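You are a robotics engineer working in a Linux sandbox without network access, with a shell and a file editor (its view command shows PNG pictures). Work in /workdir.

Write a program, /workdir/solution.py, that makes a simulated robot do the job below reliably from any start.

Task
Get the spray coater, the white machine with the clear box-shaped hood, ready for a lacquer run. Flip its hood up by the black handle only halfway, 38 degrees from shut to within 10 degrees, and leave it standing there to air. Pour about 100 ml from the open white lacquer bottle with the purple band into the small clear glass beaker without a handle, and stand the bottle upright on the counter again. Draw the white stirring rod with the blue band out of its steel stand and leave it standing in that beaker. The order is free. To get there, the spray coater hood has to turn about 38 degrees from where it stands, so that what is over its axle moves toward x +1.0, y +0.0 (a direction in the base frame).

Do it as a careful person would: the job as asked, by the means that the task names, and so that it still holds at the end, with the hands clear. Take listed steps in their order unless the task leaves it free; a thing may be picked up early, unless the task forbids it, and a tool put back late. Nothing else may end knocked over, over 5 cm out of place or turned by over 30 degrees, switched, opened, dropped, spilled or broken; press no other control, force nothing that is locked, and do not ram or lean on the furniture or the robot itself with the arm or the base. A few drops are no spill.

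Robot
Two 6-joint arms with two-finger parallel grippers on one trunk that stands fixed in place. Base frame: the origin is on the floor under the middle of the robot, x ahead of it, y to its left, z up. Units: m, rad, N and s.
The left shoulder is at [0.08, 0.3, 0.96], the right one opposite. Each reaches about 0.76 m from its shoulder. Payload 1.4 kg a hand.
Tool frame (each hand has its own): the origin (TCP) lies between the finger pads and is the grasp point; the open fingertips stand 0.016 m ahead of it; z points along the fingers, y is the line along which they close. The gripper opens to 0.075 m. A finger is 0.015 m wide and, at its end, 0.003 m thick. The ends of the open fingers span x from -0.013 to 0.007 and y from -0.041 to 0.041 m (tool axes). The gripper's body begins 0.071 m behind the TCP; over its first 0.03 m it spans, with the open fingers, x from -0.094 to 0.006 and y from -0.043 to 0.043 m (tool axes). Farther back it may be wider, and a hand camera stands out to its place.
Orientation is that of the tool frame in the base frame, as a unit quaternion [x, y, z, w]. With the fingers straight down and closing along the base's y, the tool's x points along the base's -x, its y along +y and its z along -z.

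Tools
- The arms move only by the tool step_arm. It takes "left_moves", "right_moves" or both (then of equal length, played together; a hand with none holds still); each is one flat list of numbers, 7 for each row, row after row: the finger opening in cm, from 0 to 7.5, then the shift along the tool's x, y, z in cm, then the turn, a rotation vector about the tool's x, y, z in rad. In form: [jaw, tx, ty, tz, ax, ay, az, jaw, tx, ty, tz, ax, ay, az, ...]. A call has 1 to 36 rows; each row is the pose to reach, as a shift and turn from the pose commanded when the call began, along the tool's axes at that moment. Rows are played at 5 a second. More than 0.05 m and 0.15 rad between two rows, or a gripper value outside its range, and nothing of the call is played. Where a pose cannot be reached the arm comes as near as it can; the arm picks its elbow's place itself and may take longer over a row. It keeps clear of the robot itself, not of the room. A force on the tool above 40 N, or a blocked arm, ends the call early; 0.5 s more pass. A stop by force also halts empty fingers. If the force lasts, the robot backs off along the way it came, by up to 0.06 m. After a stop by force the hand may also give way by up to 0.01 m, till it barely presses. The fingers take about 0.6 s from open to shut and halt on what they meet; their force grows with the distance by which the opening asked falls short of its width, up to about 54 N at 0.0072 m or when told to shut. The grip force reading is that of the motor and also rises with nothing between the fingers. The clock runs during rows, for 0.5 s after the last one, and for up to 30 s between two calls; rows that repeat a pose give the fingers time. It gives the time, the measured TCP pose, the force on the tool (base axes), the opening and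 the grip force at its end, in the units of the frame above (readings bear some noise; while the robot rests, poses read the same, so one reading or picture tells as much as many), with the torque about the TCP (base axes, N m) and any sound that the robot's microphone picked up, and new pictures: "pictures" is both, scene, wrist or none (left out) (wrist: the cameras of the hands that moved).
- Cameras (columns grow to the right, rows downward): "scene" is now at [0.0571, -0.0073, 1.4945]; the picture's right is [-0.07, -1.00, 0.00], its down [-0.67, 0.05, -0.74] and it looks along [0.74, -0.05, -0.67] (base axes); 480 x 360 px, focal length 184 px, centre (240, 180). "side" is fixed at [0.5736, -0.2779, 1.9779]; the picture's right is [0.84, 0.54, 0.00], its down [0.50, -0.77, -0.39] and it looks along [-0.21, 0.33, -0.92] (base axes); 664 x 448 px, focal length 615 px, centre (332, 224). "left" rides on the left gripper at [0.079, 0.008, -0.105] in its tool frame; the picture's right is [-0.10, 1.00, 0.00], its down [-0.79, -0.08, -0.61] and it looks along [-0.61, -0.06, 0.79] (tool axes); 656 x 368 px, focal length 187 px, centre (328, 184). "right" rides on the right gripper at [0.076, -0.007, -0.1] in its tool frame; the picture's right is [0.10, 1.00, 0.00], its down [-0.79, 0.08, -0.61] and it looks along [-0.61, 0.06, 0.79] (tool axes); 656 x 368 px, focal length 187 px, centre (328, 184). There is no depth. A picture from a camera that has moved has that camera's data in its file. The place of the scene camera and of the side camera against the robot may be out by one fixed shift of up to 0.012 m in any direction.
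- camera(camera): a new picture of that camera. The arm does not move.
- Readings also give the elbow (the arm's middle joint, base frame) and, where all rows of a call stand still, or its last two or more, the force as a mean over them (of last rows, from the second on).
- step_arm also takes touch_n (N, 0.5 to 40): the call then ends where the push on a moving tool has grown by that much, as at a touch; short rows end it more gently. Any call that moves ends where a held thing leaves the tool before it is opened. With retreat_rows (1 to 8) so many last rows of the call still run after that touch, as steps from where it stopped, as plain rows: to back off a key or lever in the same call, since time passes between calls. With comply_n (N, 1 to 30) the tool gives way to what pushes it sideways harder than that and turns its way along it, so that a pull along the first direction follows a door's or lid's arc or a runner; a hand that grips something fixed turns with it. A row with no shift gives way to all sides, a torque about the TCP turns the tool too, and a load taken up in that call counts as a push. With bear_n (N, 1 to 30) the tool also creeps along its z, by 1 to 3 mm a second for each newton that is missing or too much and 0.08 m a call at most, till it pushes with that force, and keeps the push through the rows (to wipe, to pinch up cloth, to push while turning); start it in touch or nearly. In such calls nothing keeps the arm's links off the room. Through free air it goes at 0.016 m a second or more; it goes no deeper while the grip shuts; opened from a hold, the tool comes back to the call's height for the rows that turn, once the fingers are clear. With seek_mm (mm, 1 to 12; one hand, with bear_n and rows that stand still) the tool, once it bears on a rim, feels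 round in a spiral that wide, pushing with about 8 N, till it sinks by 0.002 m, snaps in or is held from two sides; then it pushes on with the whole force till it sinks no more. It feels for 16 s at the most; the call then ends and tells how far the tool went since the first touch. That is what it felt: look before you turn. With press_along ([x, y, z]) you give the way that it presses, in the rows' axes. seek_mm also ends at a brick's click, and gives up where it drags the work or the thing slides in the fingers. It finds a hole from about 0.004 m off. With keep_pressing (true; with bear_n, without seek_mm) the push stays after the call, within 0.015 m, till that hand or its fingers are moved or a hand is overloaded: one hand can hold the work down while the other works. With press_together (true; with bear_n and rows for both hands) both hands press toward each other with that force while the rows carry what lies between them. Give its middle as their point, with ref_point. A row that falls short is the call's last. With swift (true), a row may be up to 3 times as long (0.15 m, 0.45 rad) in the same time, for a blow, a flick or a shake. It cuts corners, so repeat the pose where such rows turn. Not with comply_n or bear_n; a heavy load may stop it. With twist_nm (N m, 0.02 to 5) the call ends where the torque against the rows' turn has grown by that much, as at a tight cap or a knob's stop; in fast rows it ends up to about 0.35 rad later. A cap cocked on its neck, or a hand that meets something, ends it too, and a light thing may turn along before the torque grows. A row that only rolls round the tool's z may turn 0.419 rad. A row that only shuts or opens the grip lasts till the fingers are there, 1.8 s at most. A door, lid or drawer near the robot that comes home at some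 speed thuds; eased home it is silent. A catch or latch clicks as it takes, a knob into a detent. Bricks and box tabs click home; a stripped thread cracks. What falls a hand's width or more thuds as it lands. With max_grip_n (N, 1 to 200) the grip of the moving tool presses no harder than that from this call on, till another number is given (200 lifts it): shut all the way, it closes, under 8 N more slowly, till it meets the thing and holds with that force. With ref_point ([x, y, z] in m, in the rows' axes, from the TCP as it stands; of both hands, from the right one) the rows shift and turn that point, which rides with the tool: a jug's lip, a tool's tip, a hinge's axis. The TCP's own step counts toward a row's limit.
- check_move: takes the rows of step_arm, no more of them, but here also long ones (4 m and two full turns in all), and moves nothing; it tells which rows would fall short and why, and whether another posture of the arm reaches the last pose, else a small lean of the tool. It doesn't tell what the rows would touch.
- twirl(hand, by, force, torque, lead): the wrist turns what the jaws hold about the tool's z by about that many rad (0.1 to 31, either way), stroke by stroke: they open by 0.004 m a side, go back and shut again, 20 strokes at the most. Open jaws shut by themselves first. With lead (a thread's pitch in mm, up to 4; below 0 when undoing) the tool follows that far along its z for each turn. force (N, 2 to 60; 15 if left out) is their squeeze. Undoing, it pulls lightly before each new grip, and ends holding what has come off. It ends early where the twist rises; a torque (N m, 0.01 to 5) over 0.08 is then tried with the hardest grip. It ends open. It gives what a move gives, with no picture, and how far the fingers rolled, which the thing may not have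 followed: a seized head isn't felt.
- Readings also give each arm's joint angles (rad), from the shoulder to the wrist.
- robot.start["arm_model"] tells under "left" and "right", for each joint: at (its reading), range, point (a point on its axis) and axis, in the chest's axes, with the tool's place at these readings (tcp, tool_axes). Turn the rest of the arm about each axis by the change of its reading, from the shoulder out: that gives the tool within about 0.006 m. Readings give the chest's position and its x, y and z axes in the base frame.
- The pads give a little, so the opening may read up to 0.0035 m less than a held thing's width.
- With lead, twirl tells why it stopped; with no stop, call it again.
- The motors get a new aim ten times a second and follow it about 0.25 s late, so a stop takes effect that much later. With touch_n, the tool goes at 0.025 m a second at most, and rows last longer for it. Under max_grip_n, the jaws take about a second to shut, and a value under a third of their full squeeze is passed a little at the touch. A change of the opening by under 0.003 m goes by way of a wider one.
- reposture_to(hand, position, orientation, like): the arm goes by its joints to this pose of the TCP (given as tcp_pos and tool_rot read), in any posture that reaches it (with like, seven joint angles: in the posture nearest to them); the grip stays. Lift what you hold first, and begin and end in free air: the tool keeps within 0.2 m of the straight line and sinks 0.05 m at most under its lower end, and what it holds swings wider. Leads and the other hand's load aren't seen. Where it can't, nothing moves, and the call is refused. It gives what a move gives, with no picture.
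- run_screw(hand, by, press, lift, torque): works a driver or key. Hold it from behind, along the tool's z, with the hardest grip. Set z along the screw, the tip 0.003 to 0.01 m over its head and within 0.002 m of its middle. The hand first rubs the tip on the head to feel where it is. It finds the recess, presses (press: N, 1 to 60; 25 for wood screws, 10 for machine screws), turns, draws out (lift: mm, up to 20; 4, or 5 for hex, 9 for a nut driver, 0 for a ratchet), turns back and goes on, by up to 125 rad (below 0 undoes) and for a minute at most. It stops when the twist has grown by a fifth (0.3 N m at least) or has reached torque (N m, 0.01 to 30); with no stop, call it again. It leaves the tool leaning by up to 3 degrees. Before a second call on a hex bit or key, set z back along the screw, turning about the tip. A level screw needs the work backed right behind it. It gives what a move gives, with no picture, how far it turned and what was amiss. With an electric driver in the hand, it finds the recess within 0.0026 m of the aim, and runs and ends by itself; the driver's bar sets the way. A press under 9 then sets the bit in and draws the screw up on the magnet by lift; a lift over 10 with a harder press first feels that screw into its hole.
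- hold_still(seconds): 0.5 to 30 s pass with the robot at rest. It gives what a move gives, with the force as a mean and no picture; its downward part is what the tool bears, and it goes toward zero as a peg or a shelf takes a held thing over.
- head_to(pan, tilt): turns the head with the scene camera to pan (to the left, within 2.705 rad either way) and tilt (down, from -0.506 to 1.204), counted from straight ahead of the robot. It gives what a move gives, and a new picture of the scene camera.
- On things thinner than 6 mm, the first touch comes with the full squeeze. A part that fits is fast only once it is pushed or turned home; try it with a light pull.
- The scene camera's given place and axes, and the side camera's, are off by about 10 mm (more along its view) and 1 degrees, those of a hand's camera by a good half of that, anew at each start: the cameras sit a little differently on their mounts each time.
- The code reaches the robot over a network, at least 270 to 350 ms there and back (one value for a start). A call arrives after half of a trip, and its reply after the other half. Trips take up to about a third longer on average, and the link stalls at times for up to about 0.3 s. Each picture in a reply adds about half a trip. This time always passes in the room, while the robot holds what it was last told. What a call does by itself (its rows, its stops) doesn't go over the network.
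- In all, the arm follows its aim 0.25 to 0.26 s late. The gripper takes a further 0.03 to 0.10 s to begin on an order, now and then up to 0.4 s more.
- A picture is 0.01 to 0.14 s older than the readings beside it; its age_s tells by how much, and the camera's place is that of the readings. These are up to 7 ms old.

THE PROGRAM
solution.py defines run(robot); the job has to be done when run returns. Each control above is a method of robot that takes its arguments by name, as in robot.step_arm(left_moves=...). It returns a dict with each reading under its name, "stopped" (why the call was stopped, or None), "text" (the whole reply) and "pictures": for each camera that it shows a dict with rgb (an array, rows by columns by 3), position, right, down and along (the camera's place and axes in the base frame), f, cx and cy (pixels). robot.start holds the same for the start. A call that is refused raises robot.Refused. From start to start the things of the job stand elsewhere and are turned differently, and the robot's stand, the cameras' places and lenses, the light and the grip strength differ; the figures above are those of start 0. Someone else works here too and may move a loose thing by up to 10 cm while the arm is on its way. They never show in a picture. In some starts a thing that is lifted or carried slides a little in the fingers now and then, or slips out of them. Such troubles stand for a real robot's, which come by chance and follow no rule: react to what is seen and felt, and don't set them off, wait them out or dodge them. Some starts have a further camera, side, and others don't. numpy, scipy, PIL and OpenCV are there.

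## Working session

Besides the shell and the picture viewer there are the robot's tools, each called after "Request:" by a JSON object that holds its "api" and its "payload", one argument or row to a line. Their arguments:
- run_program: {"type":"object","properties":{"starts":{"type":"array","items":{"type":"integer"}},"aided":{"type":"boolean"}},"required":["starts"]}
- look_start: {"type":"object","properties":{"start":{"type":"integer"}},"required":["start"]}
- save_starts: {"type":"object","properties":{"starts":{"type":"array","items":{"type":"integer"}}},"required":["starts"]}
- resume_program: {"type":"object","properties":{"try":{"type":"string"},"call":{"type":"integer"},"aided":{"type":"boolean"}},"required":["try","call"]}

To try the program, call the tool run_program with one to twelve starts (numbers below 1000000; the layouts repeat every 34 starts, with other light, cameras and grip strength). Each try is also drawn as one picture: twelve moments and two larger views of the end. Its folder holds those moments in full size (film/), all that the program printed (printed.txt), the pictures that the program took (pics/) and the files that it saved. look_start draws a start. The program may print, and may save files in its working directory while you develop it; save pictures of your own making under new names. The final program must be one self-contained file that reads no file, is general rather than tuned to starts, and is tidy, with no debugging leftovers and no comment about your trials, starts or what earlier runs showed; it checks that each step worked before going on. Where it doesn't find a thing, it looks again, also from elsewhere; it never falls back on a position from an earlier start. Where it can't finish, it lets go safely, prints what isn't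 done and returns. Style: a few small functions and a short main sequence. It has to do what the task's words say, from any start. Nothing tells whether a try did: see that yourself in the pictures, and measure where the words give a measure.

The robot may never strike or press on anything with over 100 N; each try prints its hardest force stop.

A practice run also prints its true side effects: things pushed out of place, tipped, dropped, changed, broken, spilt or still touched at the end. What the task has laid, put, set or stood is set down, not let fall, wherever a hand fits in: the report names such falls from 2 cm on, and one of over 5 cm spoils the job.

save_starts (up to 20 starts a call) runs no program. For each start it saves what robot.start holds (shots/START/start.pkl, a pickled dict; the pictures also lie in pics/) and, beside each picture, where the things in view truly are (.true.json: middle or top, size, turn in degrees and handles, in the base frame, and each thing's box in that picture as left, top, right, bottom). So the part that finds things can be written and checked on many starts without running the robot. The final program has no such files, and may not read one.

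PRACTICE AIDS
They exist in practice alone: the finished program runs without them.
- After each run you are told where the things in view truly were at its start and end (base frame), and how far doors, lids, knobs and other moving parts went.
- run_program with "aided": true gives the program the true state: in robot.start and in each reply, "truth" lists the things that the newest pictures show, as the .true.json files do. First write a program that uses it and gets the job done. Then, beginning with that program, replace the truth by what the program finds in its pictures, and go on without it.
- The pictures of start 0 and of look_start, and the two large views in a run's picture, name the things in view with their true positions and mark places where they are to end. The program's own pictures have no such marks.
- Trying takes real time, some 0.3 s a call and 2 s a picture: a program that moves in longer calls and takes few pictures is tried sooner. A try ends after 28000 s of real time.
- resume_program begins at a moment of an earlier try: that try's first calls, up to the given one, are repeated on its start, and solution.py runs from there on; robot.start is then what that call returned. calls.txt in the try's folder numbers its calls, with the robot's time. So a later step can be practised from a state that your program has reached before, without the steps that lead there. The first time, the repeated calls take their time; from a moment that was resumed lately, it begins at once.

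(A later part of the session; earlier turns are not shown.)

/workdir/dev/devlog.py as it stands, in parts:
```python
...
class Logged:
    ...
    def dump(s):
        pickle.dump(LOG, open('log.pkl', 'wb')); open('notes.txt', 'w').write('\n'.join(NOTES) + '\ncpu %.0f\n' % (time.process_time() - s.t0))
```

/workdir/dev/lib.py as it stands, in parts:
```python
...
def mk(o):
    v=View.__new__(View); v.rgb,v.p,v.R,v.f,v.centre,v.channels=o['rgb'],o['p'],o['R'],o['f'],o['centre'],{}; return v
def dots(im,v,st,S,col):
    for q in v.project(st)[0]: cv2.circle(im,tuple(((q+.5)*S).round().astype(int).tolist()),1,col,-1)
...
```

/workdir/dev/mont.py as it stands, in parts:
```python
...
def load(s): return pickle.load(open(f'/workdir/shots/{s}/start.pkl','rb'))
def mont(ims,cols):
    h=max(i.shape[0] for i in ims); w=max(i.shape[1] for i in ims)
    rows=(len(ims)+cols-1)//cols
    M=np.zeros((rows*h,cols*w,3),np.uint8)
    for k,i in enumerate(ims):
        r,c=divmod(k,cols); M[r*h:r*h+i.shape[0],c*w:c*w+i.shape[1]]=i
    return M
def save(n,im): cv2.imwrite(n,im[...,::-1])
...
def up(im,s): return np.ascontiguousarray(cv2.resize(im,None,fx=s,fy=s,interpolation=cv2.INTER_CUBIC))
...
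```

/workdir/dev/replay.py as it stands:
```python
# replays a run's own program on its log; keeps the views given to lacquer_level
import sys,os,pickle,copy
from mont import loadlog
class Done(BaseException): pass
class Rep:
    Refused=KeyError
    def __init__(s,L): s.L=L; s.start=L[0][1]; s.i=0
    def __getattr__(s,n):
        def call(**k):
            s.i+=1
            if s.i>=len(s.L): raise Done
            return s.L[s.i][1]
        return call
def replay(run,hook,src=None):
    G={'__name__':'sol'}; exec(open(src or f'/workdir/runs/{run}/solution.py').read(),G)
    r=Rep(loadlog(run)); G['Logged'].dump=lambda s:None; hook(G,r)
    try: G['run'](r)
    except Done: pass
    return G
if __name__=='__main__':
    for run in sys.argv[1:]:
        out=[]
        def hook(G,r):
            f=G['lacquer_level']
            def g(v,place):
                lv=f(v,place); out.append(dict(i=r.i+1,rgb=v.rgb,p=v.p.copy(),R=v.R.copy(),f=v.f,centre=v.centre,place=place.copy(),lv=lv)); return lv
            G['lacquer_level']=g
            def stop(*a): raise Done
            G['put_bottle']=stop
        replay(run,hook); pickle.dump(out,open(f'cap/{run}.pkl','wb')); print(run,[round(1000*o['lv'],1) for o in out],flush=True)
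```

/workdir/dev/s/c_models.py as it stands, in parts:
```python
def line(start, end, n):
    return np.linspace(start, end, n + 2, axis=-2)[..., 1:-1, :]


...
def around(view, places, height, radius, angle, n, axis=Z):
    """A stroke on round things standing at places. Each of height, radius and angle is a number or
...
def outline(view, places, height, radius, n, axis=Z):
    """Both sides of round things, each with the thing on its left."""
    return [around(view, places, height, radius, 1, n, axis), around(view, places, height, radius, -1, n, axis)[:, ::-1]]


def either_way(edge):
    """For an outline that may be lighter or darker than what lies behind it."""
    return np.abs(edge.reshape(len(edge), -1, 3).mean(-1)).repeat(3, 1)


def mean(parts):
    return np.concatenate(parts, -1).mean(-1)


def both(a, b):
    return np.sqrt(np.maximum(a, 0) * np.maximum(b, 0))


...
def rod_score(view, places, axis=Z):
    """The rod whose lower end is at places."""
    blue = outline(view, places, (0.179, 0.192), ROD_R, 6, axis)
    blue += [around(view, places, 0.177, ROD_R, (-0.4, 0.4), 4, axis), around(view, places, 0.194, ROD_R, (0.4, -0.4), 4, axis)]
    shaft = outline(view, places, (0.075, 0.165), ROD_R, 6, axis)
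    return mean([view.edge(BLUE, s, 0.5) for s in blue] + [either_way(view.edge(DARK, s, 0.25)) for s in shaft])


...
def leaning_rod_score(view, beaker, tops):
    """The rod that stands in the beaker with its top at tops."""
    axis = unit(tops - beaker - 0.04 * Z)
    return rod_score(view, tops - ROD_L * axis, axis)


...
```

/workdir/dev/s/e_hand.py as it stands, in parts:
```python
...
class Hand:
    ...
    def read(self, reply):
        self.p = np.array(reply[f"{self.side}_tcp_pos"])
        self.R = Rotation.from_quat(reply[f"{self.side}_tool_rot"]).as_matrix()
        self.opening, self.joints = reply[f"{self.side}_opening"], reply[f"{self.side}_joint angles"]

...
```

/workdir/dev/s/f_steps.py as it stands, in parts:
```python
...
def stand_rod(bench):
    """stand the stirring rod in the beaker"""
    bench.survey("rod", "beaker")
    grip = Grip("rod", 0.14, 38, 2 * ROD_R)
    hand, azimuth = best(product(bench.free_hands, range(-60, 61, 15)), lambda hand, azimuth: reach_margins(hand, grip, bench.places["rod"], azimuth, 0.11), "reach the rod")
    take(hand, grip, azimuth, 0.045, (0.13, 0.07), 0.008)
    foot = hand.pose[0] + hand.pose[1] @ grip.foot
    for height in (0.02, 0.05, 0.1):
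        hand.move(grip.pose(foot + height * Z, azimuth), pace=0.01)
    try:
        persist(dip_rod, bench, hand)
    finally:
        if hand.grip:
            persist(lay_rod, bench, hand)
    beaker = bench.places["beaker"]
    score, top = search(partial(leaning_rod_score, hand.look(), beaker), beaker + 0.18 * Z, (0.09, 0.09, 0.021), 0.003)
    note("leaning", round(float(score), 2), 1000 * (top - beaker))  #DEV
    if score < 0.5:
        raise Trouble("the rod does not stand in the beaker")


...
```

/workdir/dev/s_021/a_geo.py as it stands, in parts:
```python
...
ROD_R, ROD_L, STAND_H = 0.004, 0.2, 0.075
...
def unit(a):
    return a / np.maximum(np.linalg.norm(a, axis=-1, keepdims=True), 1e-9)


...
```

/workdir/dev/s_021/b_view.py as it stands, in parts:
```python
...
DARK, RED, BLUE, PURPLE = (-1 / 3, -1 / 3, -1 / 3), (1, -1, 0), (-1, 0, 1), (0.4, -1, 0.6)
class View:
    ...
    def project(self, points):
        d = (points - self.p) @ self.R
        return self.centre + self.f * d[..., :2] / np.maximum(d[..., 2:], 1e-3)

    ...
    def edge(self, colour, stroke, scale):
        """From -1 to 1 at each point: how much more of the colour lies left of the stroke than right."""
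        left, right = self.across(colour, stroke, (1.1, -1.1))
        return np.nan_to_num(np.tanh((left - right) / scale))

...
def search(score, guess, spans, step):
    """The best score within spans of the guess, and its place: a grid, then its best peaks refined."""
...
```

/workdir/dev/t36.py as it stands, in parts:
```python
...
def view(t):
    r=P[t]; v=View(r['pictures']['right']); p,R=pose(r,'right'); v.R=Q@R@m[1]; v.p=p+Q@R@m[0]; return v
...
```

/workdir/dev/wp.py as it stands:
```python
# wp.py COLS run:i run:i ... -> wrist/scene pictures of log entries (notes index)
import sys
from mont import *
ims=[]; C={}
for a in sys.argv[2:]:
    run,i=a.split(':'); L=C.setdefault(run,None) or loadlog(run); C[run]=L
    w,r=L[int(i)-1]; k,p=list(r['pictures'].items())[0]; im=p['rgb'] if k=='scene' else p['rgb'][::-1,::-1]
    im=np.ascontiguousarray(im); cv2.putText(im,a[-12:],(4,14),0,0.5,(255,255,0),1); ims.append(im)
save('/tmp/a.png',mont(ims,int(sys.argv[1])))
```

```bash
cd /workdir/dev; grep -n -B14 -A2 leaning /workdir/runs/028_start27/notes.txt | cut -c1-200; python3 - <<'E'
import re
for r in ['028_start27','028_start31','021_start520115','025_start24','021_start278821','028_start28']:
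    L=open(f'/workdir/runs/{r}/notes.txt').read().split('\n')
    i=[k for k,l in enumerate(L) if 'leaning' in l][0]
    while not re.match(r' *\d+ t',L[i]): i-=1
    print(r+':'+L[i].split()[0],end=' ')
E
```

```text
326-      find beaker 0.51 [0.4 1.5 0.9]
327-      LEVEL 31.5
328-      plan move [] room 22
329-128 t308 attempt/persist/stand_rod/persist/dip_rod/dip_rod/travel/move l p[ 532   48 1172] lag[ 5 -2  8] sag[-0.6 -1.2 -0.2] op5.6 
330-129 t309 attempt/persist/stand_rod/persist/dip_rod/dip_rod/move l p[ 535   49 1178] lag[4 0 5] sag[-0.1 -0.7 -0.2] op5.6 
331-130 t311 attempt/persist/stand_rod/persist/dip_rod/dip_rod/move l p[ 540   49 1122] lag[ 1  0 11] sag[-0.6 -1.4 -0.1] op5.6 
332-131 t312 attempt/persist/stand_rod/persist/dip_rod/dip_rod/move l p[ 542   46 1075] lag[ 0 -1 10] sag[-0.7 -1.3 -0. ] op5.6 
333-132 t314 attempt/persist/stand_rod/persist/dip_rod/dip_rod/move l p[ 544   45 1063] lag[-2  0 -1] sag[-0.   0.5  0.1] op5.6 
334-133 t315 attempt/persist/stand_rod/persist/dip_rod/dip_rod/let_go/move l p[ 545   45 1063] lag[ 0 -1  0] sag[ 0.1 -0.  -0.1] op5.6 
335-134 t317 attempt/persist/stand_rod/persist/dip_rod/dip_rod/let_go/set_jaw l p[ 544   45 1061] lag[ 0 -1  2] sag[-0.1  0.   0.1] op29.9 
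336-135 t320 attempt/persist/stand_rod/persist/dip_rod/dip_rod/let_go/move l p[ 458   94 1106] lag[-1  1  1] sag[ 0.1  0.2 -0.4] op29.9 
337-136 t321 attempt/persist/stand_rod/look/picture l p[ 458   94 1106] lag[-1  1  2] sag[ 0.1  0.1 -0.3] op29.9 
338-      coater 0.4
339-      look left shift [ 25.7  -0.9 -14.6] twist [0.3 2.8 1.4]
340:      leaning 0.44 [ -6.3   4.3 174.2]
341-      TROUBLE the rod does not stand in the beaker
342-      plan move [] room 31
028_start27:136 028_start31:150 021_start520115:113 025_start24:141 021_start278821:109 028_start28:137 
```

```bash
cd /workdir/dev; python3 wp.py 2 028_start27:136 028_start31:150 021_start520115:113 025_start24:141 021_start278821:109 028_start28:137
```

```text
(no output)
```

View /tmp/a.png

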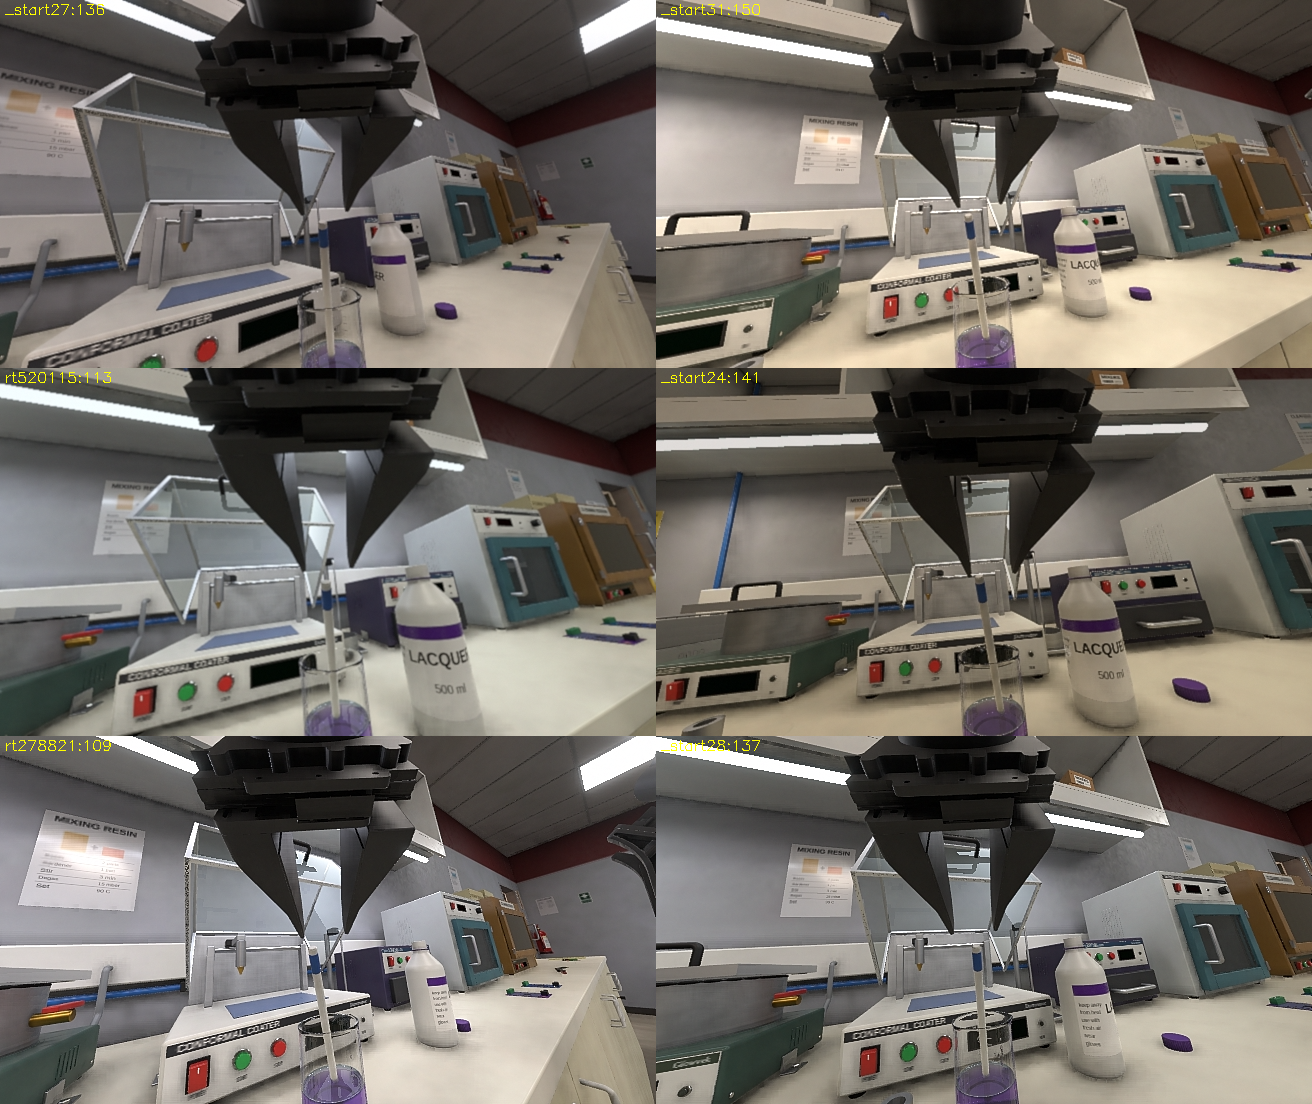

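```bash
cd /workdir/dev; nproc; mkdir -p capr; cat > cap5.py <<'E'
# keeps the view of the final rod check
import sys,pickle
from replay import *
for run in sys.argv[1:]:
    out=[]
    def hook(G,r):
        def g(v,beaker,tops):
            out.append(dict(i=r.i+1,rgb=v.rgb,p=v.p.copy(),R=v.R.copy(),f=v.f,centre=v.centre,place=beaker.copy())); raise Done
        G['leaning_rod_score']=g
    try: replay(run,hook)
    except Exception as e: print(run,'ERR',repr(e))
    if out: pickle.dump(out[0],open(f'capr/{run}.pkl','wb')); print(run,out[0]['i'],flush=True)
E
cd /workdir/runs; R=$(grep -l leaning 017*/notes.txt 018*/notes.txt 019*/notes.txt 020*/notes.txt 021*/notes.txt 025*/notes.txt 028*/notes.txt | cut -d/ -f1); cd /workdir/dev; echo $R | wc -w; time (echo $R | OMP_NUM_THREADS=1 OPENBLAS_NUM_THREADS=1 timeout 570 xargs -n1 -P $(nproc) python3 cap5.py 2>&1 | grep -v -i -e trying -e mislead -e warn | tail -50)
```

```text
2
36
Not done: pour 100 ml of lacquer into the beaker and stand the bottle upright again, as the bottle is no longer where it was.
017_start41 71
Not done: pour 100 ml of lacquer into the beaker and stand the bottle upright again, as the bottle is no longer where it was.
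017_start69 71
Not done: raise the hood halfway, as the fingers missed the handle.
017_start82 101
Not done: pour 100 ml of lacquer into the beaker and stand the bottle upright again, as there is no room to move.
017_start74 155
018_start205 98
018_start210 98
018_start211 96
018_start212 96
018_start218 98
018_start220 98
019_start218 104
019_start222 108
020_start236 102
019_start224 112
020_start344 107
020_start309 108
020_start418 110
020_start523 130
020_start631 108
021_start278821 109
021_start285949 106
021_start33675 103
021_start400803 105
021_start520115 113
021_start591884 107
025_start22 133
025_start23 134
real	9m30.017s
user	17m53.138s
sys	0m7.571s
```

```bash
cd /workdir/dev; cat lib.py | head -40; (echo 028_start27 028_start31 025_start24 025_start520115 025_start25 028_start28 | OMP_NUM_THREADS=1 OPENBLAS_NUM_THREADS=1 timeout 570 xargs -n1 -P 2 python3 cap5.py 2>&1 | grep -v -i -e trying -e mislead -e warn | tail -50)
```

```text
exec(open('/workdir/solution.py').read())
from mont import *
import glob
def mk(o):
    v=View.__new__(View); v.rgb,v.p,v.R,v.f,v.centre,v.channels=o['rgb'],o['p'],o['R'],o['f'],o['centre'],{}; return v
def dots(im,v,st,S,col):
    for q in v.project(st)[0]: cv2.circle(im,tuple(((q+.5)*S).round().astype(int).tolist()),1,col,-1)
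def crop2(o,S=2):
    v=mk(o); im=up(v.rgb,S); P=o['place'][None]; lv=lacquer_level(v,o['place'])
    for st,col in [(around(v,P,lv,0.0325,(1,3),16),(0,255,0)),(around(v,P,0.001,0.0335,(-1,1),16),(255,0,0))]+[(s,(255,255,0)) for s in outline(v,P,(.005,.065),.0343,8)]: dots(im,v,st,S,col)
    c=((v.project(o['place']+0.015*Z))*S).astype(int); im=cv2.copyMakeBorder(im,300,300,300,300,0)
    im=np.ascontiguousarray(im[c[1]+300-140:c[1]+300+140,c[0]+300-160:c[0]+300+160][::-1,::-1])
    cv2.putText(im,'%d: %.1f %s'%(o['i'],1000*lv,(1000*o['place']).round()),(4,14),0,0.5,(255,255,0),1); return im
028_start27 136
028_start31 150
025_start24 141
025_start520115 161
025_start25 132
028_start28 137
```

```bash
cd /workdir/dev; cat > t100.py <<'E'
from lib import *
import pickle
def parts(view, beaker, tops):
    axis = unit(tops - beaker - 0.04 * Z); places=tops - ROD_L * axis
    blue = outline(view, places, (0.179, 0.192), ROD_R, 6, axis)
    ends = [around(view, places, 0.177, ROD_R, (-0.4, 0.4), 4, axis), around(view, places, 0.194, ROD_R, (0.4, -0.4), 4, axis)]
    shaft = outline(view, places, (0.075, 0.165), ROD_R, 6, axis)
    return [mean([view.edge(BLUE, s, 0.5) for s in blue]),mean([view.edge(BLUE, s, 0.5) for s in ends]),mean([either_way(view.edge(DARK, s, 0.25)) for s in shaft])]
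ims=[]
for f in sorted(glob.glob('capr/*.pkl')):
    if f[5:8]=='017': continue
    o=pickle.load(open(f,'rb')); v=mk(o); b=o['place']
    s,top=search(partial(leaning_rod_score, v, b), b + 0.18 * Z, (0.09, 0.09, 0.021), 0.003)
    # negative: rod painted out
    ax=unit(top-b-0.04*Z); px=v.project(np.array([top+0.004*ax,top-0.12*ax]))
    m=np.zeros(v.rgb.shape[:2],np.uint8); cv2.line(m,*[tuple(q.round().astype(int).tolist()) for q in px],1,17)
    o2=dict(o,rgb=cv2.inpaint(np.ascontiguousarray(v.rgb),m,3,cv2.INPAINT_TELEA)); v2=mk(o2)
    s2,top2=search(partial(leaning_rod_score, v2, b), b + 0.18 * Z, (0.09, 0.09, 0.021), 0.003)
    print(f[5:-4],round(float(s),2),np.round(np.ravel(parts(v,b,top[None])),2).tolist(),(1000*(top-b)).round(),'| neg',round(float(s2),2),np.round(np.ravel(parts(v2,b,top2[None])),2).tolist(),flush=True)
E
time python3 t100.py 2>&1 | sed 's/0000[0-9]*//g; s/9999[0-9]*//g'
```

```text
018_start205 0.56 [0.74, 0.79, 0.23] [-55.  21. 176.] | neg 0.36 [0.33, 0.46, 0.33]
018_start210 0.62 [0.70, 0.57, 0.55] [-29.   2. 187.] | neg 0.22 [0.01, 0.01, 0.56]
018_start211 0.61 [0.76, 0.76, 0.33] [-35. -10. 175.] | neg 0.32 [0.27, 0.47, 0.28]
018_start212 0.75 [0.77, 0.81, 0.68] [-58.  -1. 176.] | neg 0.35 [0.34, 0.50, 0.25]
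018_start218 0.63 [0.75, 0.81, 0.37] [-86.  -1. 179.] | neg 0.35 [0.25, 0.34, 0.44]
018_start220 0.58 [0.66, 0.8, 0.34] [-45.  -8. 175.] | neg 0.36 [0.20, 0.64, 0.31]
019_start218 0.62 [0.77, 0.73, 0.38] [-46.  -2. 175.] | neg 0.34 [0.3, 0.37, 0.34]
019_start222 0.6 [0.8, 0.8, 0.27] [-44.  48. 179.] | neg 0.36 [0.34, 0.34, 0.38]
019_start224 0.68 [0.73, 0.75, 0.56] [-38.  25. 176.] | neg 0.33 [0.25, 0.37, 0.36]
020_start236 0.65 [0.76, 0.76, 0.44] [-31.  -9. 177.] | neg 0.34 [0.23, 0.31, 0.44]
020_start309 0.61 [0.67, 0.75, 0.44] [-22.  34. 173.] | neg 0.35 [0.28, 0.3, 0.44]
020_start344 0.65 [0.74, 0.82, 0.44] [-82.  16. 175.] | neg 0.4 [0.37, 0.62, 0.27]
020_start418 0.61 [0.74, 0.70, 0.41] [-65.  18. 181.] | neg 0.25 [0.05, 0.1, 0.56]
020_start523 0.68 [0.77, 0.82, 0.49] [-65.   6. 175.] | neg 0.41 [0.4, 0.31, 0.49]
020_start631 0.65 [0.68, 0.70, 0.56] [-73.  26. 176.] | neg 0.41 [0.51, 0.4, 0.3]
021_start278821 0.84 [0.75, 0.82, 0.93] [-59.  46. 176.] | neg 0.41 [0.36, 0.41, 0.44]
021_start285949 0.53 [0.75, 0.70, 0.18] [-36.   8. 179.] | neg 0.37 [0.5, 0.33, 0.25]
021_start33675 0.61 [0.76, 0.77, 0.33] [-40.   2. 176.] | neg 0.33 [0.33, 0.37, 0.31]
021_start400803 0.58 [0.64, 0.81, 0.34] [-37.  22. 174.] | neg 0.37 [0.37, 0.34, 0.36]
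021_start520115 0.52 [0.52, 0.74, 0.37] [-48.  14. 173.] | neg 0.39 [0.41, 0.52, 0.25]
021_start591884 0.65 [0.54, 0.73, 0.6] [-56.  34. 176.] | neg 0.34 [0.43, 0.38, 0.21]
025_start22 0.62 [0.74, 0.77, 0.37] [-73.  -6. 178.] | neg 0.46 [0.52, 0.38, 0.44]
025_start23 0.73 [0.75, 0.76, 0.67] [-51.   8. 177.] | neg 0.4 [0.41, 0.33, 0.41]
025_start24 0.5 [0.75, 0.63, 0.15] [-39.   4. 178.] | neg 0.36 [0.28, 0.34, 0.43]
025_start25 0.6 [0.70, 0.72, 0.4] [-30.   0. 176.] | neg 0.39 [0.37, 0.47, 0.34]
025_start520115 0.54 [0.62, 0.74, 0.31] [-43.  14. 172.] | neg 0.31 [0.36, 0.44, 0.18]
028_start27 0.44 [0.46, 0.61, 0.28] [ -6.   4. 174.] | neg 0.36 [0.50, 0.33, 0.21]
028_start28 0.81 [0.81, 0.81, 0.79] [-61.  17. 175.] | neg 0.48 [0.55, 0.6, 0.31]
028_start31 0.64 [0.73, 0.63, 0.56] [ -7.  10. 175.] | neg 0.42 [0.49, 0.43, 0.33]
real	0m26.733s
user	0m26.725s
sys	0m0.190s
```

```bash
cd /workdir/dev; cat > t101.py <<'E'
from lib import *
import pickle
def sc(view, beaker, tops, scale):
    axis = unit(tops - beaker - 0.04 * Z); places=tops - ROD_L * axis
    blue = outline(view, places, (0.179, 0.192), ROD_R, 6, axis)
    blue += [around(view, places, 0.177, ROD_R, (-0.4, 0.4), 4, axis), around(view, places, 0.194, ROD_R, (0.4, -0.4), 4, axis)]
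    return np.min([mean([view.edge(BLUE, s, scale)]) for s in blue],0)
def mix(view,beaker,tops,scale): return both(sc(view,beaker,tops,scale),leaning_rod_score(view,beaker,tops))
R=[]
for f in sorted(glob.glob('capr/*.pkl')):
    if f[5:8]=='017': continue
    o=pickle.load(open(f,'rb')); v=mk(o); b=o['place']
    s,top=search(partial(leaning_rod_score, v, b), b + 0.18 * Z, (0.09, 0.09, 0.021), 0.003)
    ax=unit(top-b-0.04*Z); px=v.project(np.array([top+0.004*ax,top-0.12*ax]))
    m=np.zeros(v.rgb.shape[:2],np.uint8); cv2.line(m,*[tuple(q.round().astype(int).tolist()) for q in px],1,17)
    o2=dict(o,rgb=cv2.inpaint(np.ascontiguousarray(v.rgb),m,3,cv2.INPAINT_TELEA)); v2=mk(o2)
    row=[]
    for fn,scale in ((sc,0.5),(sc,0.3),(mix,0.5)):
        for w in (v,v2): row.append(search(partial(fn, w, b,scale=scale), b + 0.18 * Z, (0.09, 0.09, 0.021), 0.003)[0])
    R.append(row); print(f[5:-4],' '.join('%.2f'%x for x in row),flush=True)
R=np.array(R); print(' '.join('%.2f'%x for x in R.min(0))); print(' '.join('%.2f'%x for x in R.max(0)))
E
time python3 t101.py 2>&1 | tail -12
```

```text
021_start520115 0.56 0.37 0.76 0.55 0.54 0.38
021_start591884 0.56 0.15 0.78 0.25 0.58 0.21
025_start22 0.74 0.42 0.91 0.61 0.67 0.45
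025_start23 0.76 0.34 0.93 0.54 0.75 0.34
025_start24 0.71 0.21 0.90 0.36 0.59 0.23
025_start25 0.73 0.39 0.91 0.56 0.66 0.38
025_start520115 0.60 0.33 0.81 0.50 0.57 0.32
028_start27 0.46 0.21 0.63 0.32 0.44 0.26
028_start28 0.80 0.33 0.95 0.51 0.80 0.34
028_start31 0.73 0.46 0.91 0.62 0.67 0.42
0.46 0.03 0.63 0.06 0.44 0.08
0.81 0.47 0.95 0.68 0.80 0.45
real	1m40.032s
user	1m39.972s
sys	0m0.227s
```

```bash
cd /workdir/dev; cat > t102.py <<'E'
from lib import *
import pickle
ims=[]
for run in ['028_start27','021_start520115','025_start24','028_start28']:
    o=pickle.load(open(f'capr/{run}.pkl','rb')); v=mk(o); b=o['place']
    s,top=search(partial(leaning_rod_score, v, b), b + 0.18 * Z, (0.09, 0.09, 0.021), 0.003)
    s2,top2=search(partial(leaning_rod_score, v, b), b + 0.18 * Z, (0.12, 0.12, 0.06), 0.003)
    print(run,s,1000*(top-b),s2,1000*(top2-b),1000*(v.p-b))
    S=5; im=up(v.rgb,S); axis=unit(top-b-0.04*Z)[None]; P=top[None]-ROD_L*axis
    for st in outline(v,P,(0.179,0.192),ROD_R,6,axis)+outline(v,P,(0.075,0.165),ROD_R,6,axis)+[around(v,P,0.177,ROD_R,(-.4,.4),4,axis),around(v,P,0.194,ROD_R,(-.4,.4),4,axis),around(v,b[None],0.0945,0.0344,(-2,2),32)]: dots(im,v,st,S,(255,255,0))
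    c=(v.project(top)*S).astype(int); im=cv2.copyMakeBorder(im,700,700,700,700,0)
    ims.append(np.ascontiguousarray(im[c[1]+700-650:c[1]+700+60,c[0]+700-170:c[0]+700+170][::-1,::-1]))
save('/tmp/a.png',mont(ims,4))
E
python3 t102.py
```

```text
028_start27 0.43855667 [ -6.3   4.3 174.2] 0.43855667 [ -6.3   4.3 174.2] [-203.2  122.7  169.1]
021_start520115 0.5245624 [-47.8  14.2 173.4] 0.5245624 [-47.8  14.2 173.4] [-216.6   68.6  164.2]
025_start24 0.5021446 [-39.2   3.9 178.3] 0.5021446 [-39.2   3.9 178.3] [-238.4   10.9  165. ]
028_start28 0.8057524 [-61.5  16.7 174.9] 0.7982161 [-71.3  19.3 174.4] [-234.8   64.9  159.2]
```

View /tmp/a.png

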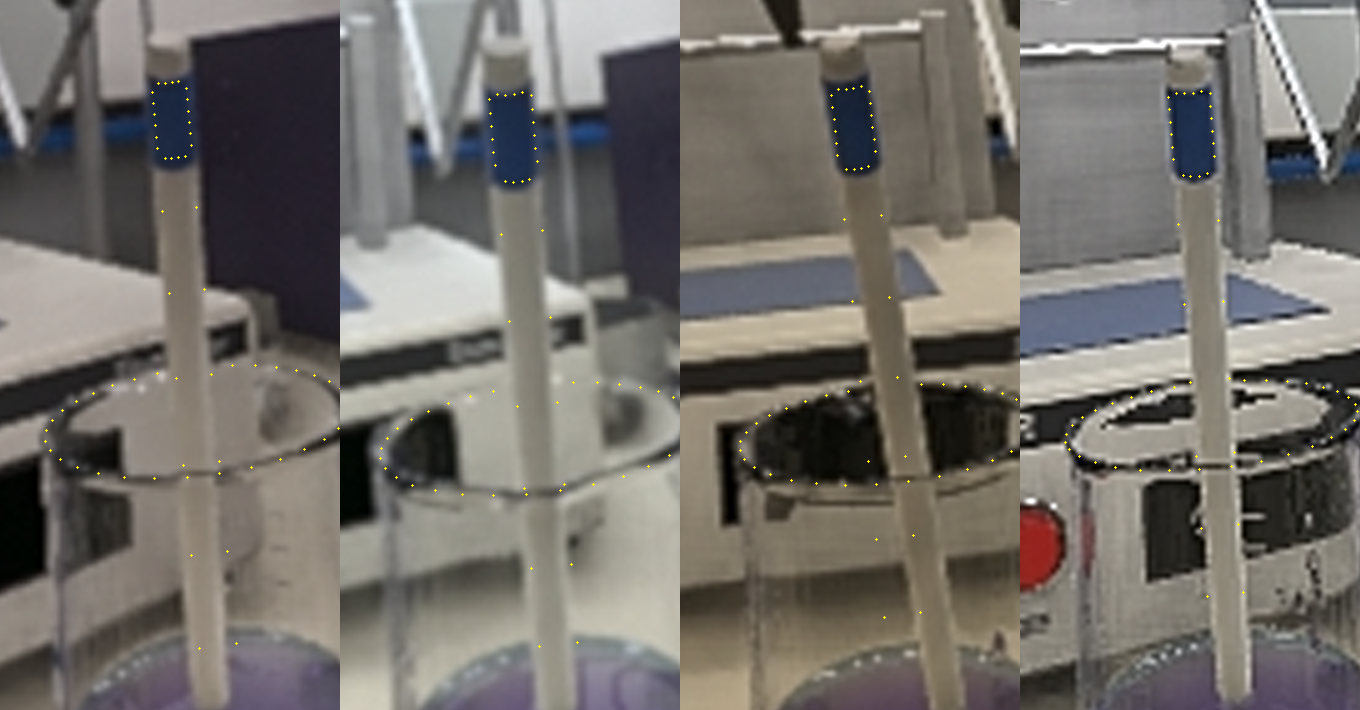

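```bash
cd /workdir/dev; cat > t103.py <<'E'
from lib import *
import pickle,time
def lean(view, beaker, fits):
    axis = unit(fits[:, :3] - 0.04 * Z - fits[:, 3:] * Y)
    return rod_score(view, beaker + fits[:, :3] - ROD_L * axis, axis)
R=[]
for f in sorted(glob.glob('capr/*.pkl')):
    if f[5:8]=='017': continue
    o=pickle.load(open(f,'rb')); v=mk(o); b=o['place']
    t=time.time(); s,fit=search(partial(lean, v, b), np.array([-0.03,0,0.18,0]), (0.06, 0.09, 0.021,0.025), (0.012,0.003,0.003,0.005)); t=time.time()-t
    top=b+fit[:3]; ax=unit(fit[:3]-0.04*Z-fit[3]*Y); px=v.project(np.array([top+0.004*ax,top-0.15*ax]))
    m=np.zeros(v.rgb.shape[:2],np.uint8); cv2.line(m,*[tuple(q.round().astype(int).tolist()) for q in px],1,17)
    o2=dict(o,rgb=cv2.inpaint(np.ascontiguousarray(v.rgb),m,3,cv2.INPAINT_TELEA)); v2=mk(o2)
    s2,_=search(partial(lean, v2, b), np.array([-0.03,0,0.18,0]), (0.06, 0.09, 0.021,0.025), (0.012,0.003,0.003,0.005))
    R.append([s,s2]); print(f[5:-4],'%.2f %.2f'%(s,s2),(1000*fit).round(),round(t,1),flush=True)
R=np.array(R); print(' '.join('%.2f'%x for x in R.min(0))); print(' '.join('%.2f'%x for x in R.max(0)))
E
time python3 t103.py 2>&1 | tail -32
```

```text
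018_start205 0.63 0.37 [-43.  18. 176.  -4.] 1.1
018_start210 0.64 0.24 [-28.   2. 187.  -2.] 1.2
018_start211 0.66 0.36 [-46.  -9. 175.   3.] 1.2
018_start212 0.77 0.35 [-57.  -1. 176.  -1.] 0.8
018_start218 0.74 0.36 [-71.  -1. 179.   2.] 0.8
018_start220 0.62 0.32 [-44.  -8. 174.  -2.] 0.8
019_start218 0.67 0.38 [-34.  -1. 175.  -3.] 0.7
019_start222 0.69 0.35 [-41.  43. 179.  11.] 1.1
019_start224 0.72 0.37 [-29.  19. 176.   7.] 0.8
020_start236 0.67 0.38 [-21.  -7. 177.  -1.] 0.7
020_start309 0.73 0.35 [-22.  33. 173.   8.] 0.7
020_start344 0.74 0.42 [-84.  16. 176.   3.] 0.7
020_start418 0.62 0.28 [-76.  21. 178.  11.] 0.7
020_start523 0.69 0.44 [-53.   5. 176.   0.] 0.7
020_start631 0.72 0.46 [-59.  22. 177.   5.] 1.1
021_start278821 0.83 0.33 [-68.  52. 176.  -0.] 1.1
021_start285949 0.59 0.38 [ 24.  10. 181.  -4.] 0.8
021_start33675 0.61 0.33 [-35.   2. 176.  -4.] 0.7
021_start400803 0.61 0.33 [-27.  13. 174.  13.] 0.7
021_start520115 0.54 0.38 [-50.  15. 173.  -1.] 0.7
021_start591884 0.65 0.43 [-56.  34. 176.   0.] 0.7
025_start22 0.67 0.44 [-75.  -5. 178.  -7.] 0.8
025_start23 0.74 0.43 [-54.   9. 177.  -1.] 0.8
025_start24 0.64 0.39 [-70.   6. 178. -10.] 0.7
025_start25 0.62 0.38 [-37.   0. 176.   1.] 0.7
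025_start520115 0.58 0.35 [-45.  15. 172.  -2.] 0.7
028_start27 0.47 0.38 [-44.  28. 175.  -9.] 0.7
028_start28 0.81 0.45 [-64.  18. 175.  -1.] 0.7
028_start31 0.67 0.36 [-58.  23. 176.  -3.] 0.7
0.47 0.24
0.83 0.46
real	0m47.782s
user	0m47.499s
sys	0m0.464s
```

```bash
cd /workdir/dev; cp -r s s_028; awk 'length>120 && !/#DEV/ {print FILENAME":"FNR": "length": "$0}' s/*.py; grep -l "All-NaN" /workdir/runs/*/printed.txt; cat /workdir/runs/028_start28/printed.txt /workdir/runs/028_start31/printed.txt; cat sub.py; cat ns.py
```

```text
s/b_view.py:24: 126:         return cv2.remap(self.channels[colour], np.float32(pixels), None, cv2.INTER_LINEAR, None, cv2.BORDER_CONSTANT, np.nan)
s/c_models.py:34: 121:     return [around(view, places, height, radius, 1, n, axis), around(view, places, height, radius, -1, n, axis)[:, ::-1]]
s/c_models.py:82: 133:     plain = [ring(0.126, BOTTLE_R, (-0.7, 0.7), 5), ring(0.15, 0.026, (-0.6, 0.6), 5), ring((0.122, 0.158), (BOTTLE_R, 0.021), 0, 5)]
s/c_models.py:86: 140:                 + [view.ridge(DARK, neck, 0.3), view.ridge(PURPLE, neck, 0.1), view.edge(DARK, ring(BOTTLE_H, 0.0114, (-2, 1.7), 12), 0.6)])
s/c_models.py:96: 121:     rough = mean([np.abs(view.edge(DARK, ring(*at, (-0.7, 0.7), 6), 0.15)) for at in ((0.126, BOTTLE_R), (0.15, 0.026))])
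s/c_models.py:149: 128:     blue += [around(view, places, 0.177, ROD_R, (-0.4, 0.4), 4, axis), around(view, places, 0.194, ROD_R, (0.4, -0.4), 4, axis)]
s/d_plan.py:70: 121:         self.at, self.span, self.points, self.axes = (np.array(model[k])[free] for k in ("at", "range", "point", "axis"))
s/d_plan.py:92: 124:         room = np.c_[0.15 * (q - self.span[:, 0]), 0.15 * (self.span[:, 1] - q), 0.066 * np.maximum(q[:, 2] - 0.25, 0) ** 2]
s/e_hand.py:113: 130:                     lambda way: self.margins(between(way, 0.02, 0.15), self.grip, self.jaw) - np.minimum(here - 0.005, 0), "move")
s/f_steps.py:92: 127:     return np.r_[hand.margins(way, jaw=OPEN, skip=[grip.name]), 0.005 if (grip.name, hand, azimuth) in hand.bench.tried else 1]
s/f_steps.py:171: 127:         return min(*reach_margins(hand, grip, place, azimuth), *hand.margins([grip.pose(place + 0.03 * Z, azimuth)], grip)) > 0
s/f_steps.py:227: 133:         room = np.r_[hand.margins([watching(azimuth, *lookout)], grip), hand.margins(dipping(azimuth, lean), jaw=0.03, skip=["rod"])]
s/f_steps.py:264: 173:     hand, azimuth = best(product(bench.free_hands, range(-60, 61, 15)), lambda hand, azimuth: reach_margins(hand, grip, bench.places["rod"], azimuth, 0.11), "reach the rod")
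mislead take bottle [ 22. -67.   0.]
Trying again, as the bottle has been moved.
mislead pour [ 22. -50.   0.]
Trying again, as the bottle slipped out of the fingers.
mislead take rod [50. 28.  0.]
Trying again, as the rod has been moved.
mislead dip [27. 91.  0.]
Trying again, as the beaker has been moved.
mislead take bottle [-58. -45.   0.]
Trying again, as the bottle has been moved.
Trying again, as the bottle slipped out of the fingers.
mislead pour [-40. -57.   0.]
Trying again, as the beaker has been moved.
mislead take rod [-10. -65.   0.]
Trying again, as the rod has been moved.
mislead dip [ 57. -10.   0.]
Trying again, as the beaker has been moved.
def sub(p,*pairs):
    t=open(p).read()
    for a,b in pairs:
        assert t.count(a)==1,(p,a,t.count(a))
        t=t.replace(a,b)
    open(p,'w').write(t)
import sys,re
# compact summary of the notes of runs
for run in sys.argv[1:]:
    print('==',run); out=[]; lv=[]
    for l in open(f'../runs/{run}/notes.txt'):
        l=l.rstrip()
        m=re.match(r'\s*(\d+) t\d+ (\S+)',l)
        if m:
            last=m[1]
            if 'stopped' in l or 'heard' in l or 'as far' in l: out.append('!'+last+' '+m[2][-30:]+l[l.index(' op'):][:60])
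            continue
        w=l.split()
        if not w: continue
        if w[0]=='tilt': lv.append(f'{w[1]}:{w[3]}'); continue
        if w[0]=='LEVEL': out.append('LV '+' '.join([x for x in lv if not x.endswith(':0')])+' => '+w[1]); lv=[]
        elif w[0] in('hood','leaning','TROUBLE','cpu'): out.append(last+':'+' '.join(w)[:60])
        elif w[0]=='plan' and w[1]!='move': out.append(' '.join(w))
        elif w[0]=='find' and (float(w[2])<.5 or max(abs(float(x)) for x in re.findall(r'-?\d+\.\d*',l)[1:])>8): out.append(last+':'+' '.join(w[1:]))
    print(' | '.join(out))
```

```bash
cd /workdir/dev; grep -n -B12 -A25 "slipped" /workdir/runs/028_start28/notes.txt | cut -c1-220 | head -60; echo; grep -n -B14 -A10 -m1 "slipped" /workdir/runs/028_start31/notes.txt | cut -c1-220
```

```text
84- 34 t100 attempt/persist/pour_lacquer/move r p[ 524 -114  993] lag[12  4 49] sag[ 2.9 -7.4 -0.4] op68.7 
85- 35 t102 attempt/persist/pour_lacquer/move r p[ 536 -110 1033] lag[10  5 57] sag[ 3.8 -9.  -0.4] op68.7 
86- 36 t103 attempt/persist/pour_lacquer/look/picture r p[ 535 -110 1033] lag[10  4 57] sag[ 3.8 -9.  -0.5] op68.7 
87-      held 0.53 [80.9  0.  26. ] 21.1
88-      look right shift [ 1.3  2.3 -5.6] twist [-4.3 -0.1  0.6]
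89-      MISLEAD pour [ 21.8 -50.2   0. ]
90-      plan pour ['right', np.float64(21.077160654845947), 72, -1] room 19
91-      plan move [] room 36
92- 37 t106 attempt/persist/pour_lacquer/persist/pour/pour/travel/move r p[ 453 -104 1150] lag[0 0 0] sag[0. 0. 0.] op0.2 stopped in row 8 (right hand): the held thing left the tool; the commanded pose is now the measure
93- 38 t107 attempt/persist/pour_lacquer/persist/pour/pour/travel/move/let_go/move r p[ 453 -104 1150] lag[0 0 0] sag[0. 0. 0.] op0.2 
94- 39 t109 attempt/persist/pour_lacquer/persist/pour/pour/travel/move/let_go/set_jaw r p[ 452 -104 1148] lag[1 0 2] sag[ 0.2 -0.2  0.1] op74.7 
95- 40 t111 attempt/persist/pour_lacquer/persist/pour/pour/travel/move/let_go/move r p[ 384 -116 1167] lag[-3 -2 -1] sag[ 0.1  0.2 -0.2] op74.7 
96:      TROUBLE the bottle slipped out of the fingers
97:      TROUBLE the bottle slipped out of the fingers
98-      plan move [] room 46
99- 41 t115 attempt/persist/survey/park/travel/move r p[ 248 -413 1083] lag[0 0 3] sag[ 0.4 -0.3  0. ] op74.7 
100-      coater 0.67
101-      spot hood 0.96 38.2
102-      spot rod 0.69 [457.6 165.  900. ]
103-      spot beaker 0.66 [532.6  78.8 900. ]
104-      spot bottle 0.5 [549.8 -94.  900. ]
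105-      coater 0.67
106-      spot hood 0.96 38.1
107-      spot rod 0.69 [458.1 164.5 900. ]
108-      spot beaker 0.66 [533.1  78.5 900. ]
109-      spot bottle 0.49 [548.8 -93.8 900. ]
110-      plan take the bottle and pour ['right', 20, -10] room 19
111-      plan move [] room 60
112- 44 t125 attempt/persist/pour_lacquer/take/take/travel/move r p[ 426  -77 1022] lag[2 4 3] sag[ 0.3 -0.3 -0.3] op74.7 
113- 45 t126 attempt/persist/pour_lacquer/take/take/look/picture r p[ 427  -76 1022] lag[2 3 3] sag[ 0.3 -0.4 -0.4] op74.7 
114-      coater 0.41
115-      look right shift [11.3  9.4 -3.2] twist [-4.6  0.2  0.9]
116-      find bottle 0.82 [11.2  0.2  3.2]
117- 46 t130 attempt/persist/pour_lacquer/take/take/move r p[ 492  -91 1007] lag[3 1 3] sag[ 0.3 -0.4 -0.2] op74.7 
118- 47 t131 attempt/persist/pour_lacquer/take/take/look/picture r p[ 493  -91 1008] lag[2 1 2] sag[ 0.1 -0.2 -0.1] op74.7 
119-      coater 0.34
120-      look right shift [ 5.8  8.6 -3.9] twist [-4.5  0.6  1. ]
121-      find bottle 0.81 [-12.4  -1.9  -3.2]
122- 48 t135 attempt/persist/pour_lacquer/take/take/move r p[ 540 -105  983] lag[4 2 2] sag[-0.  -0.5  0.3] op74.7 

53-      look right shift [-14.6   6.    3.9] twist [-0.5 -1.  -0.2]
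54-      find bottle 0.84 [ 4.1 -0.8  0.9]
55- 18 t48 attempt/persist/raise_hood/pour_lacquer/take/take/move r p[ 490 -236  990] lag[ 4 -1  5] sag[-0.1 -0.4  0.3] op75.1 
56- 19 t49 attempt/persist/raise_hood/pour_lacquer/take/take/look/picture r p[ 490 -236  990] lag[ 4 -1  5] sag[-0.1 -0.4  0.3] op75.1 
57-      coater 0.47
58-      look right shift [-13.8   7.7   4.1] twist [-0.6 -0.9 -0.1]
59-      find bottle 0.77 [-4.9  0.6 -1.7]
60- 20 t52 attempt/persist/raise_hood/pour_lacquer/take/take/move r p[ 541 -229  978] lag[4 0 2] sag[-0.2 -0.9  0.3] op75.1 
61- 21 t54 attempt/persist/raise_hood/pour_lacquer/take/take/set_jaw r p[ 542 -229  979] lag[4 0 1] sag[-0.2 -0.7  0.2] op69.4 
62- 22 t55 attempt/persist/raise_hood/pour_lacquer/move r p[ 529 -231  983] lag[16  3 48] sag[ 0.9 -8.4  0.1] op69.4 
63- 23 t58 attempt/persist/raise_hood/pour_lacquer/move r p[ 557 -226 1073] lag[1 0 6] sag[ 0.2 -0.8 -0.2] op24.6 
64- 24 t59 attempt/persist/raise_hood/pour_lacquer/move/let_go/move r p[ 557 -227 1072] lag[0 1 0] sag[-0.  0. -0.] op24.6 
65- 25 t61 attempt/persist/raise_hood/pour_lacquer/move/let_go/set_jaw r p[ 557 -227 1072] lag[0 1 0] sag[-0.  0. -0.] op75.1 
66- 26 t63 attempt/persist/raise_hood/pour_lacquer/move/let_go/move r p[ 488 -237 1091] lag[-3 -2 -2] sag[-0.   0.5  0.2] op75.1 
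67:      TROUBLE the bottle slipped out of the fingers
68-      plan move [] room 45
69- 27 t66 attempt/persist/survey/park/travel/move r p[ 265 -416 1074] lag[-1 -1  2] sag[ 0.3 -0.   0.1] op75.1 
70-      coater 0.71
71-      spot hood 0.92 -0.3
72-      spot beaker 0.92 [458.9  -9.2 900. ]
73-      spot rod 0.73 [438.2 189.8 900. ]
74-      spot bottle 0.63 [ 524.6 -221.2  900. ]
75-      coater 0.71
76-      spot hood 0.91 -0.2
77-      spot beaker 0.92 [458.7  -9.  900. ]
```

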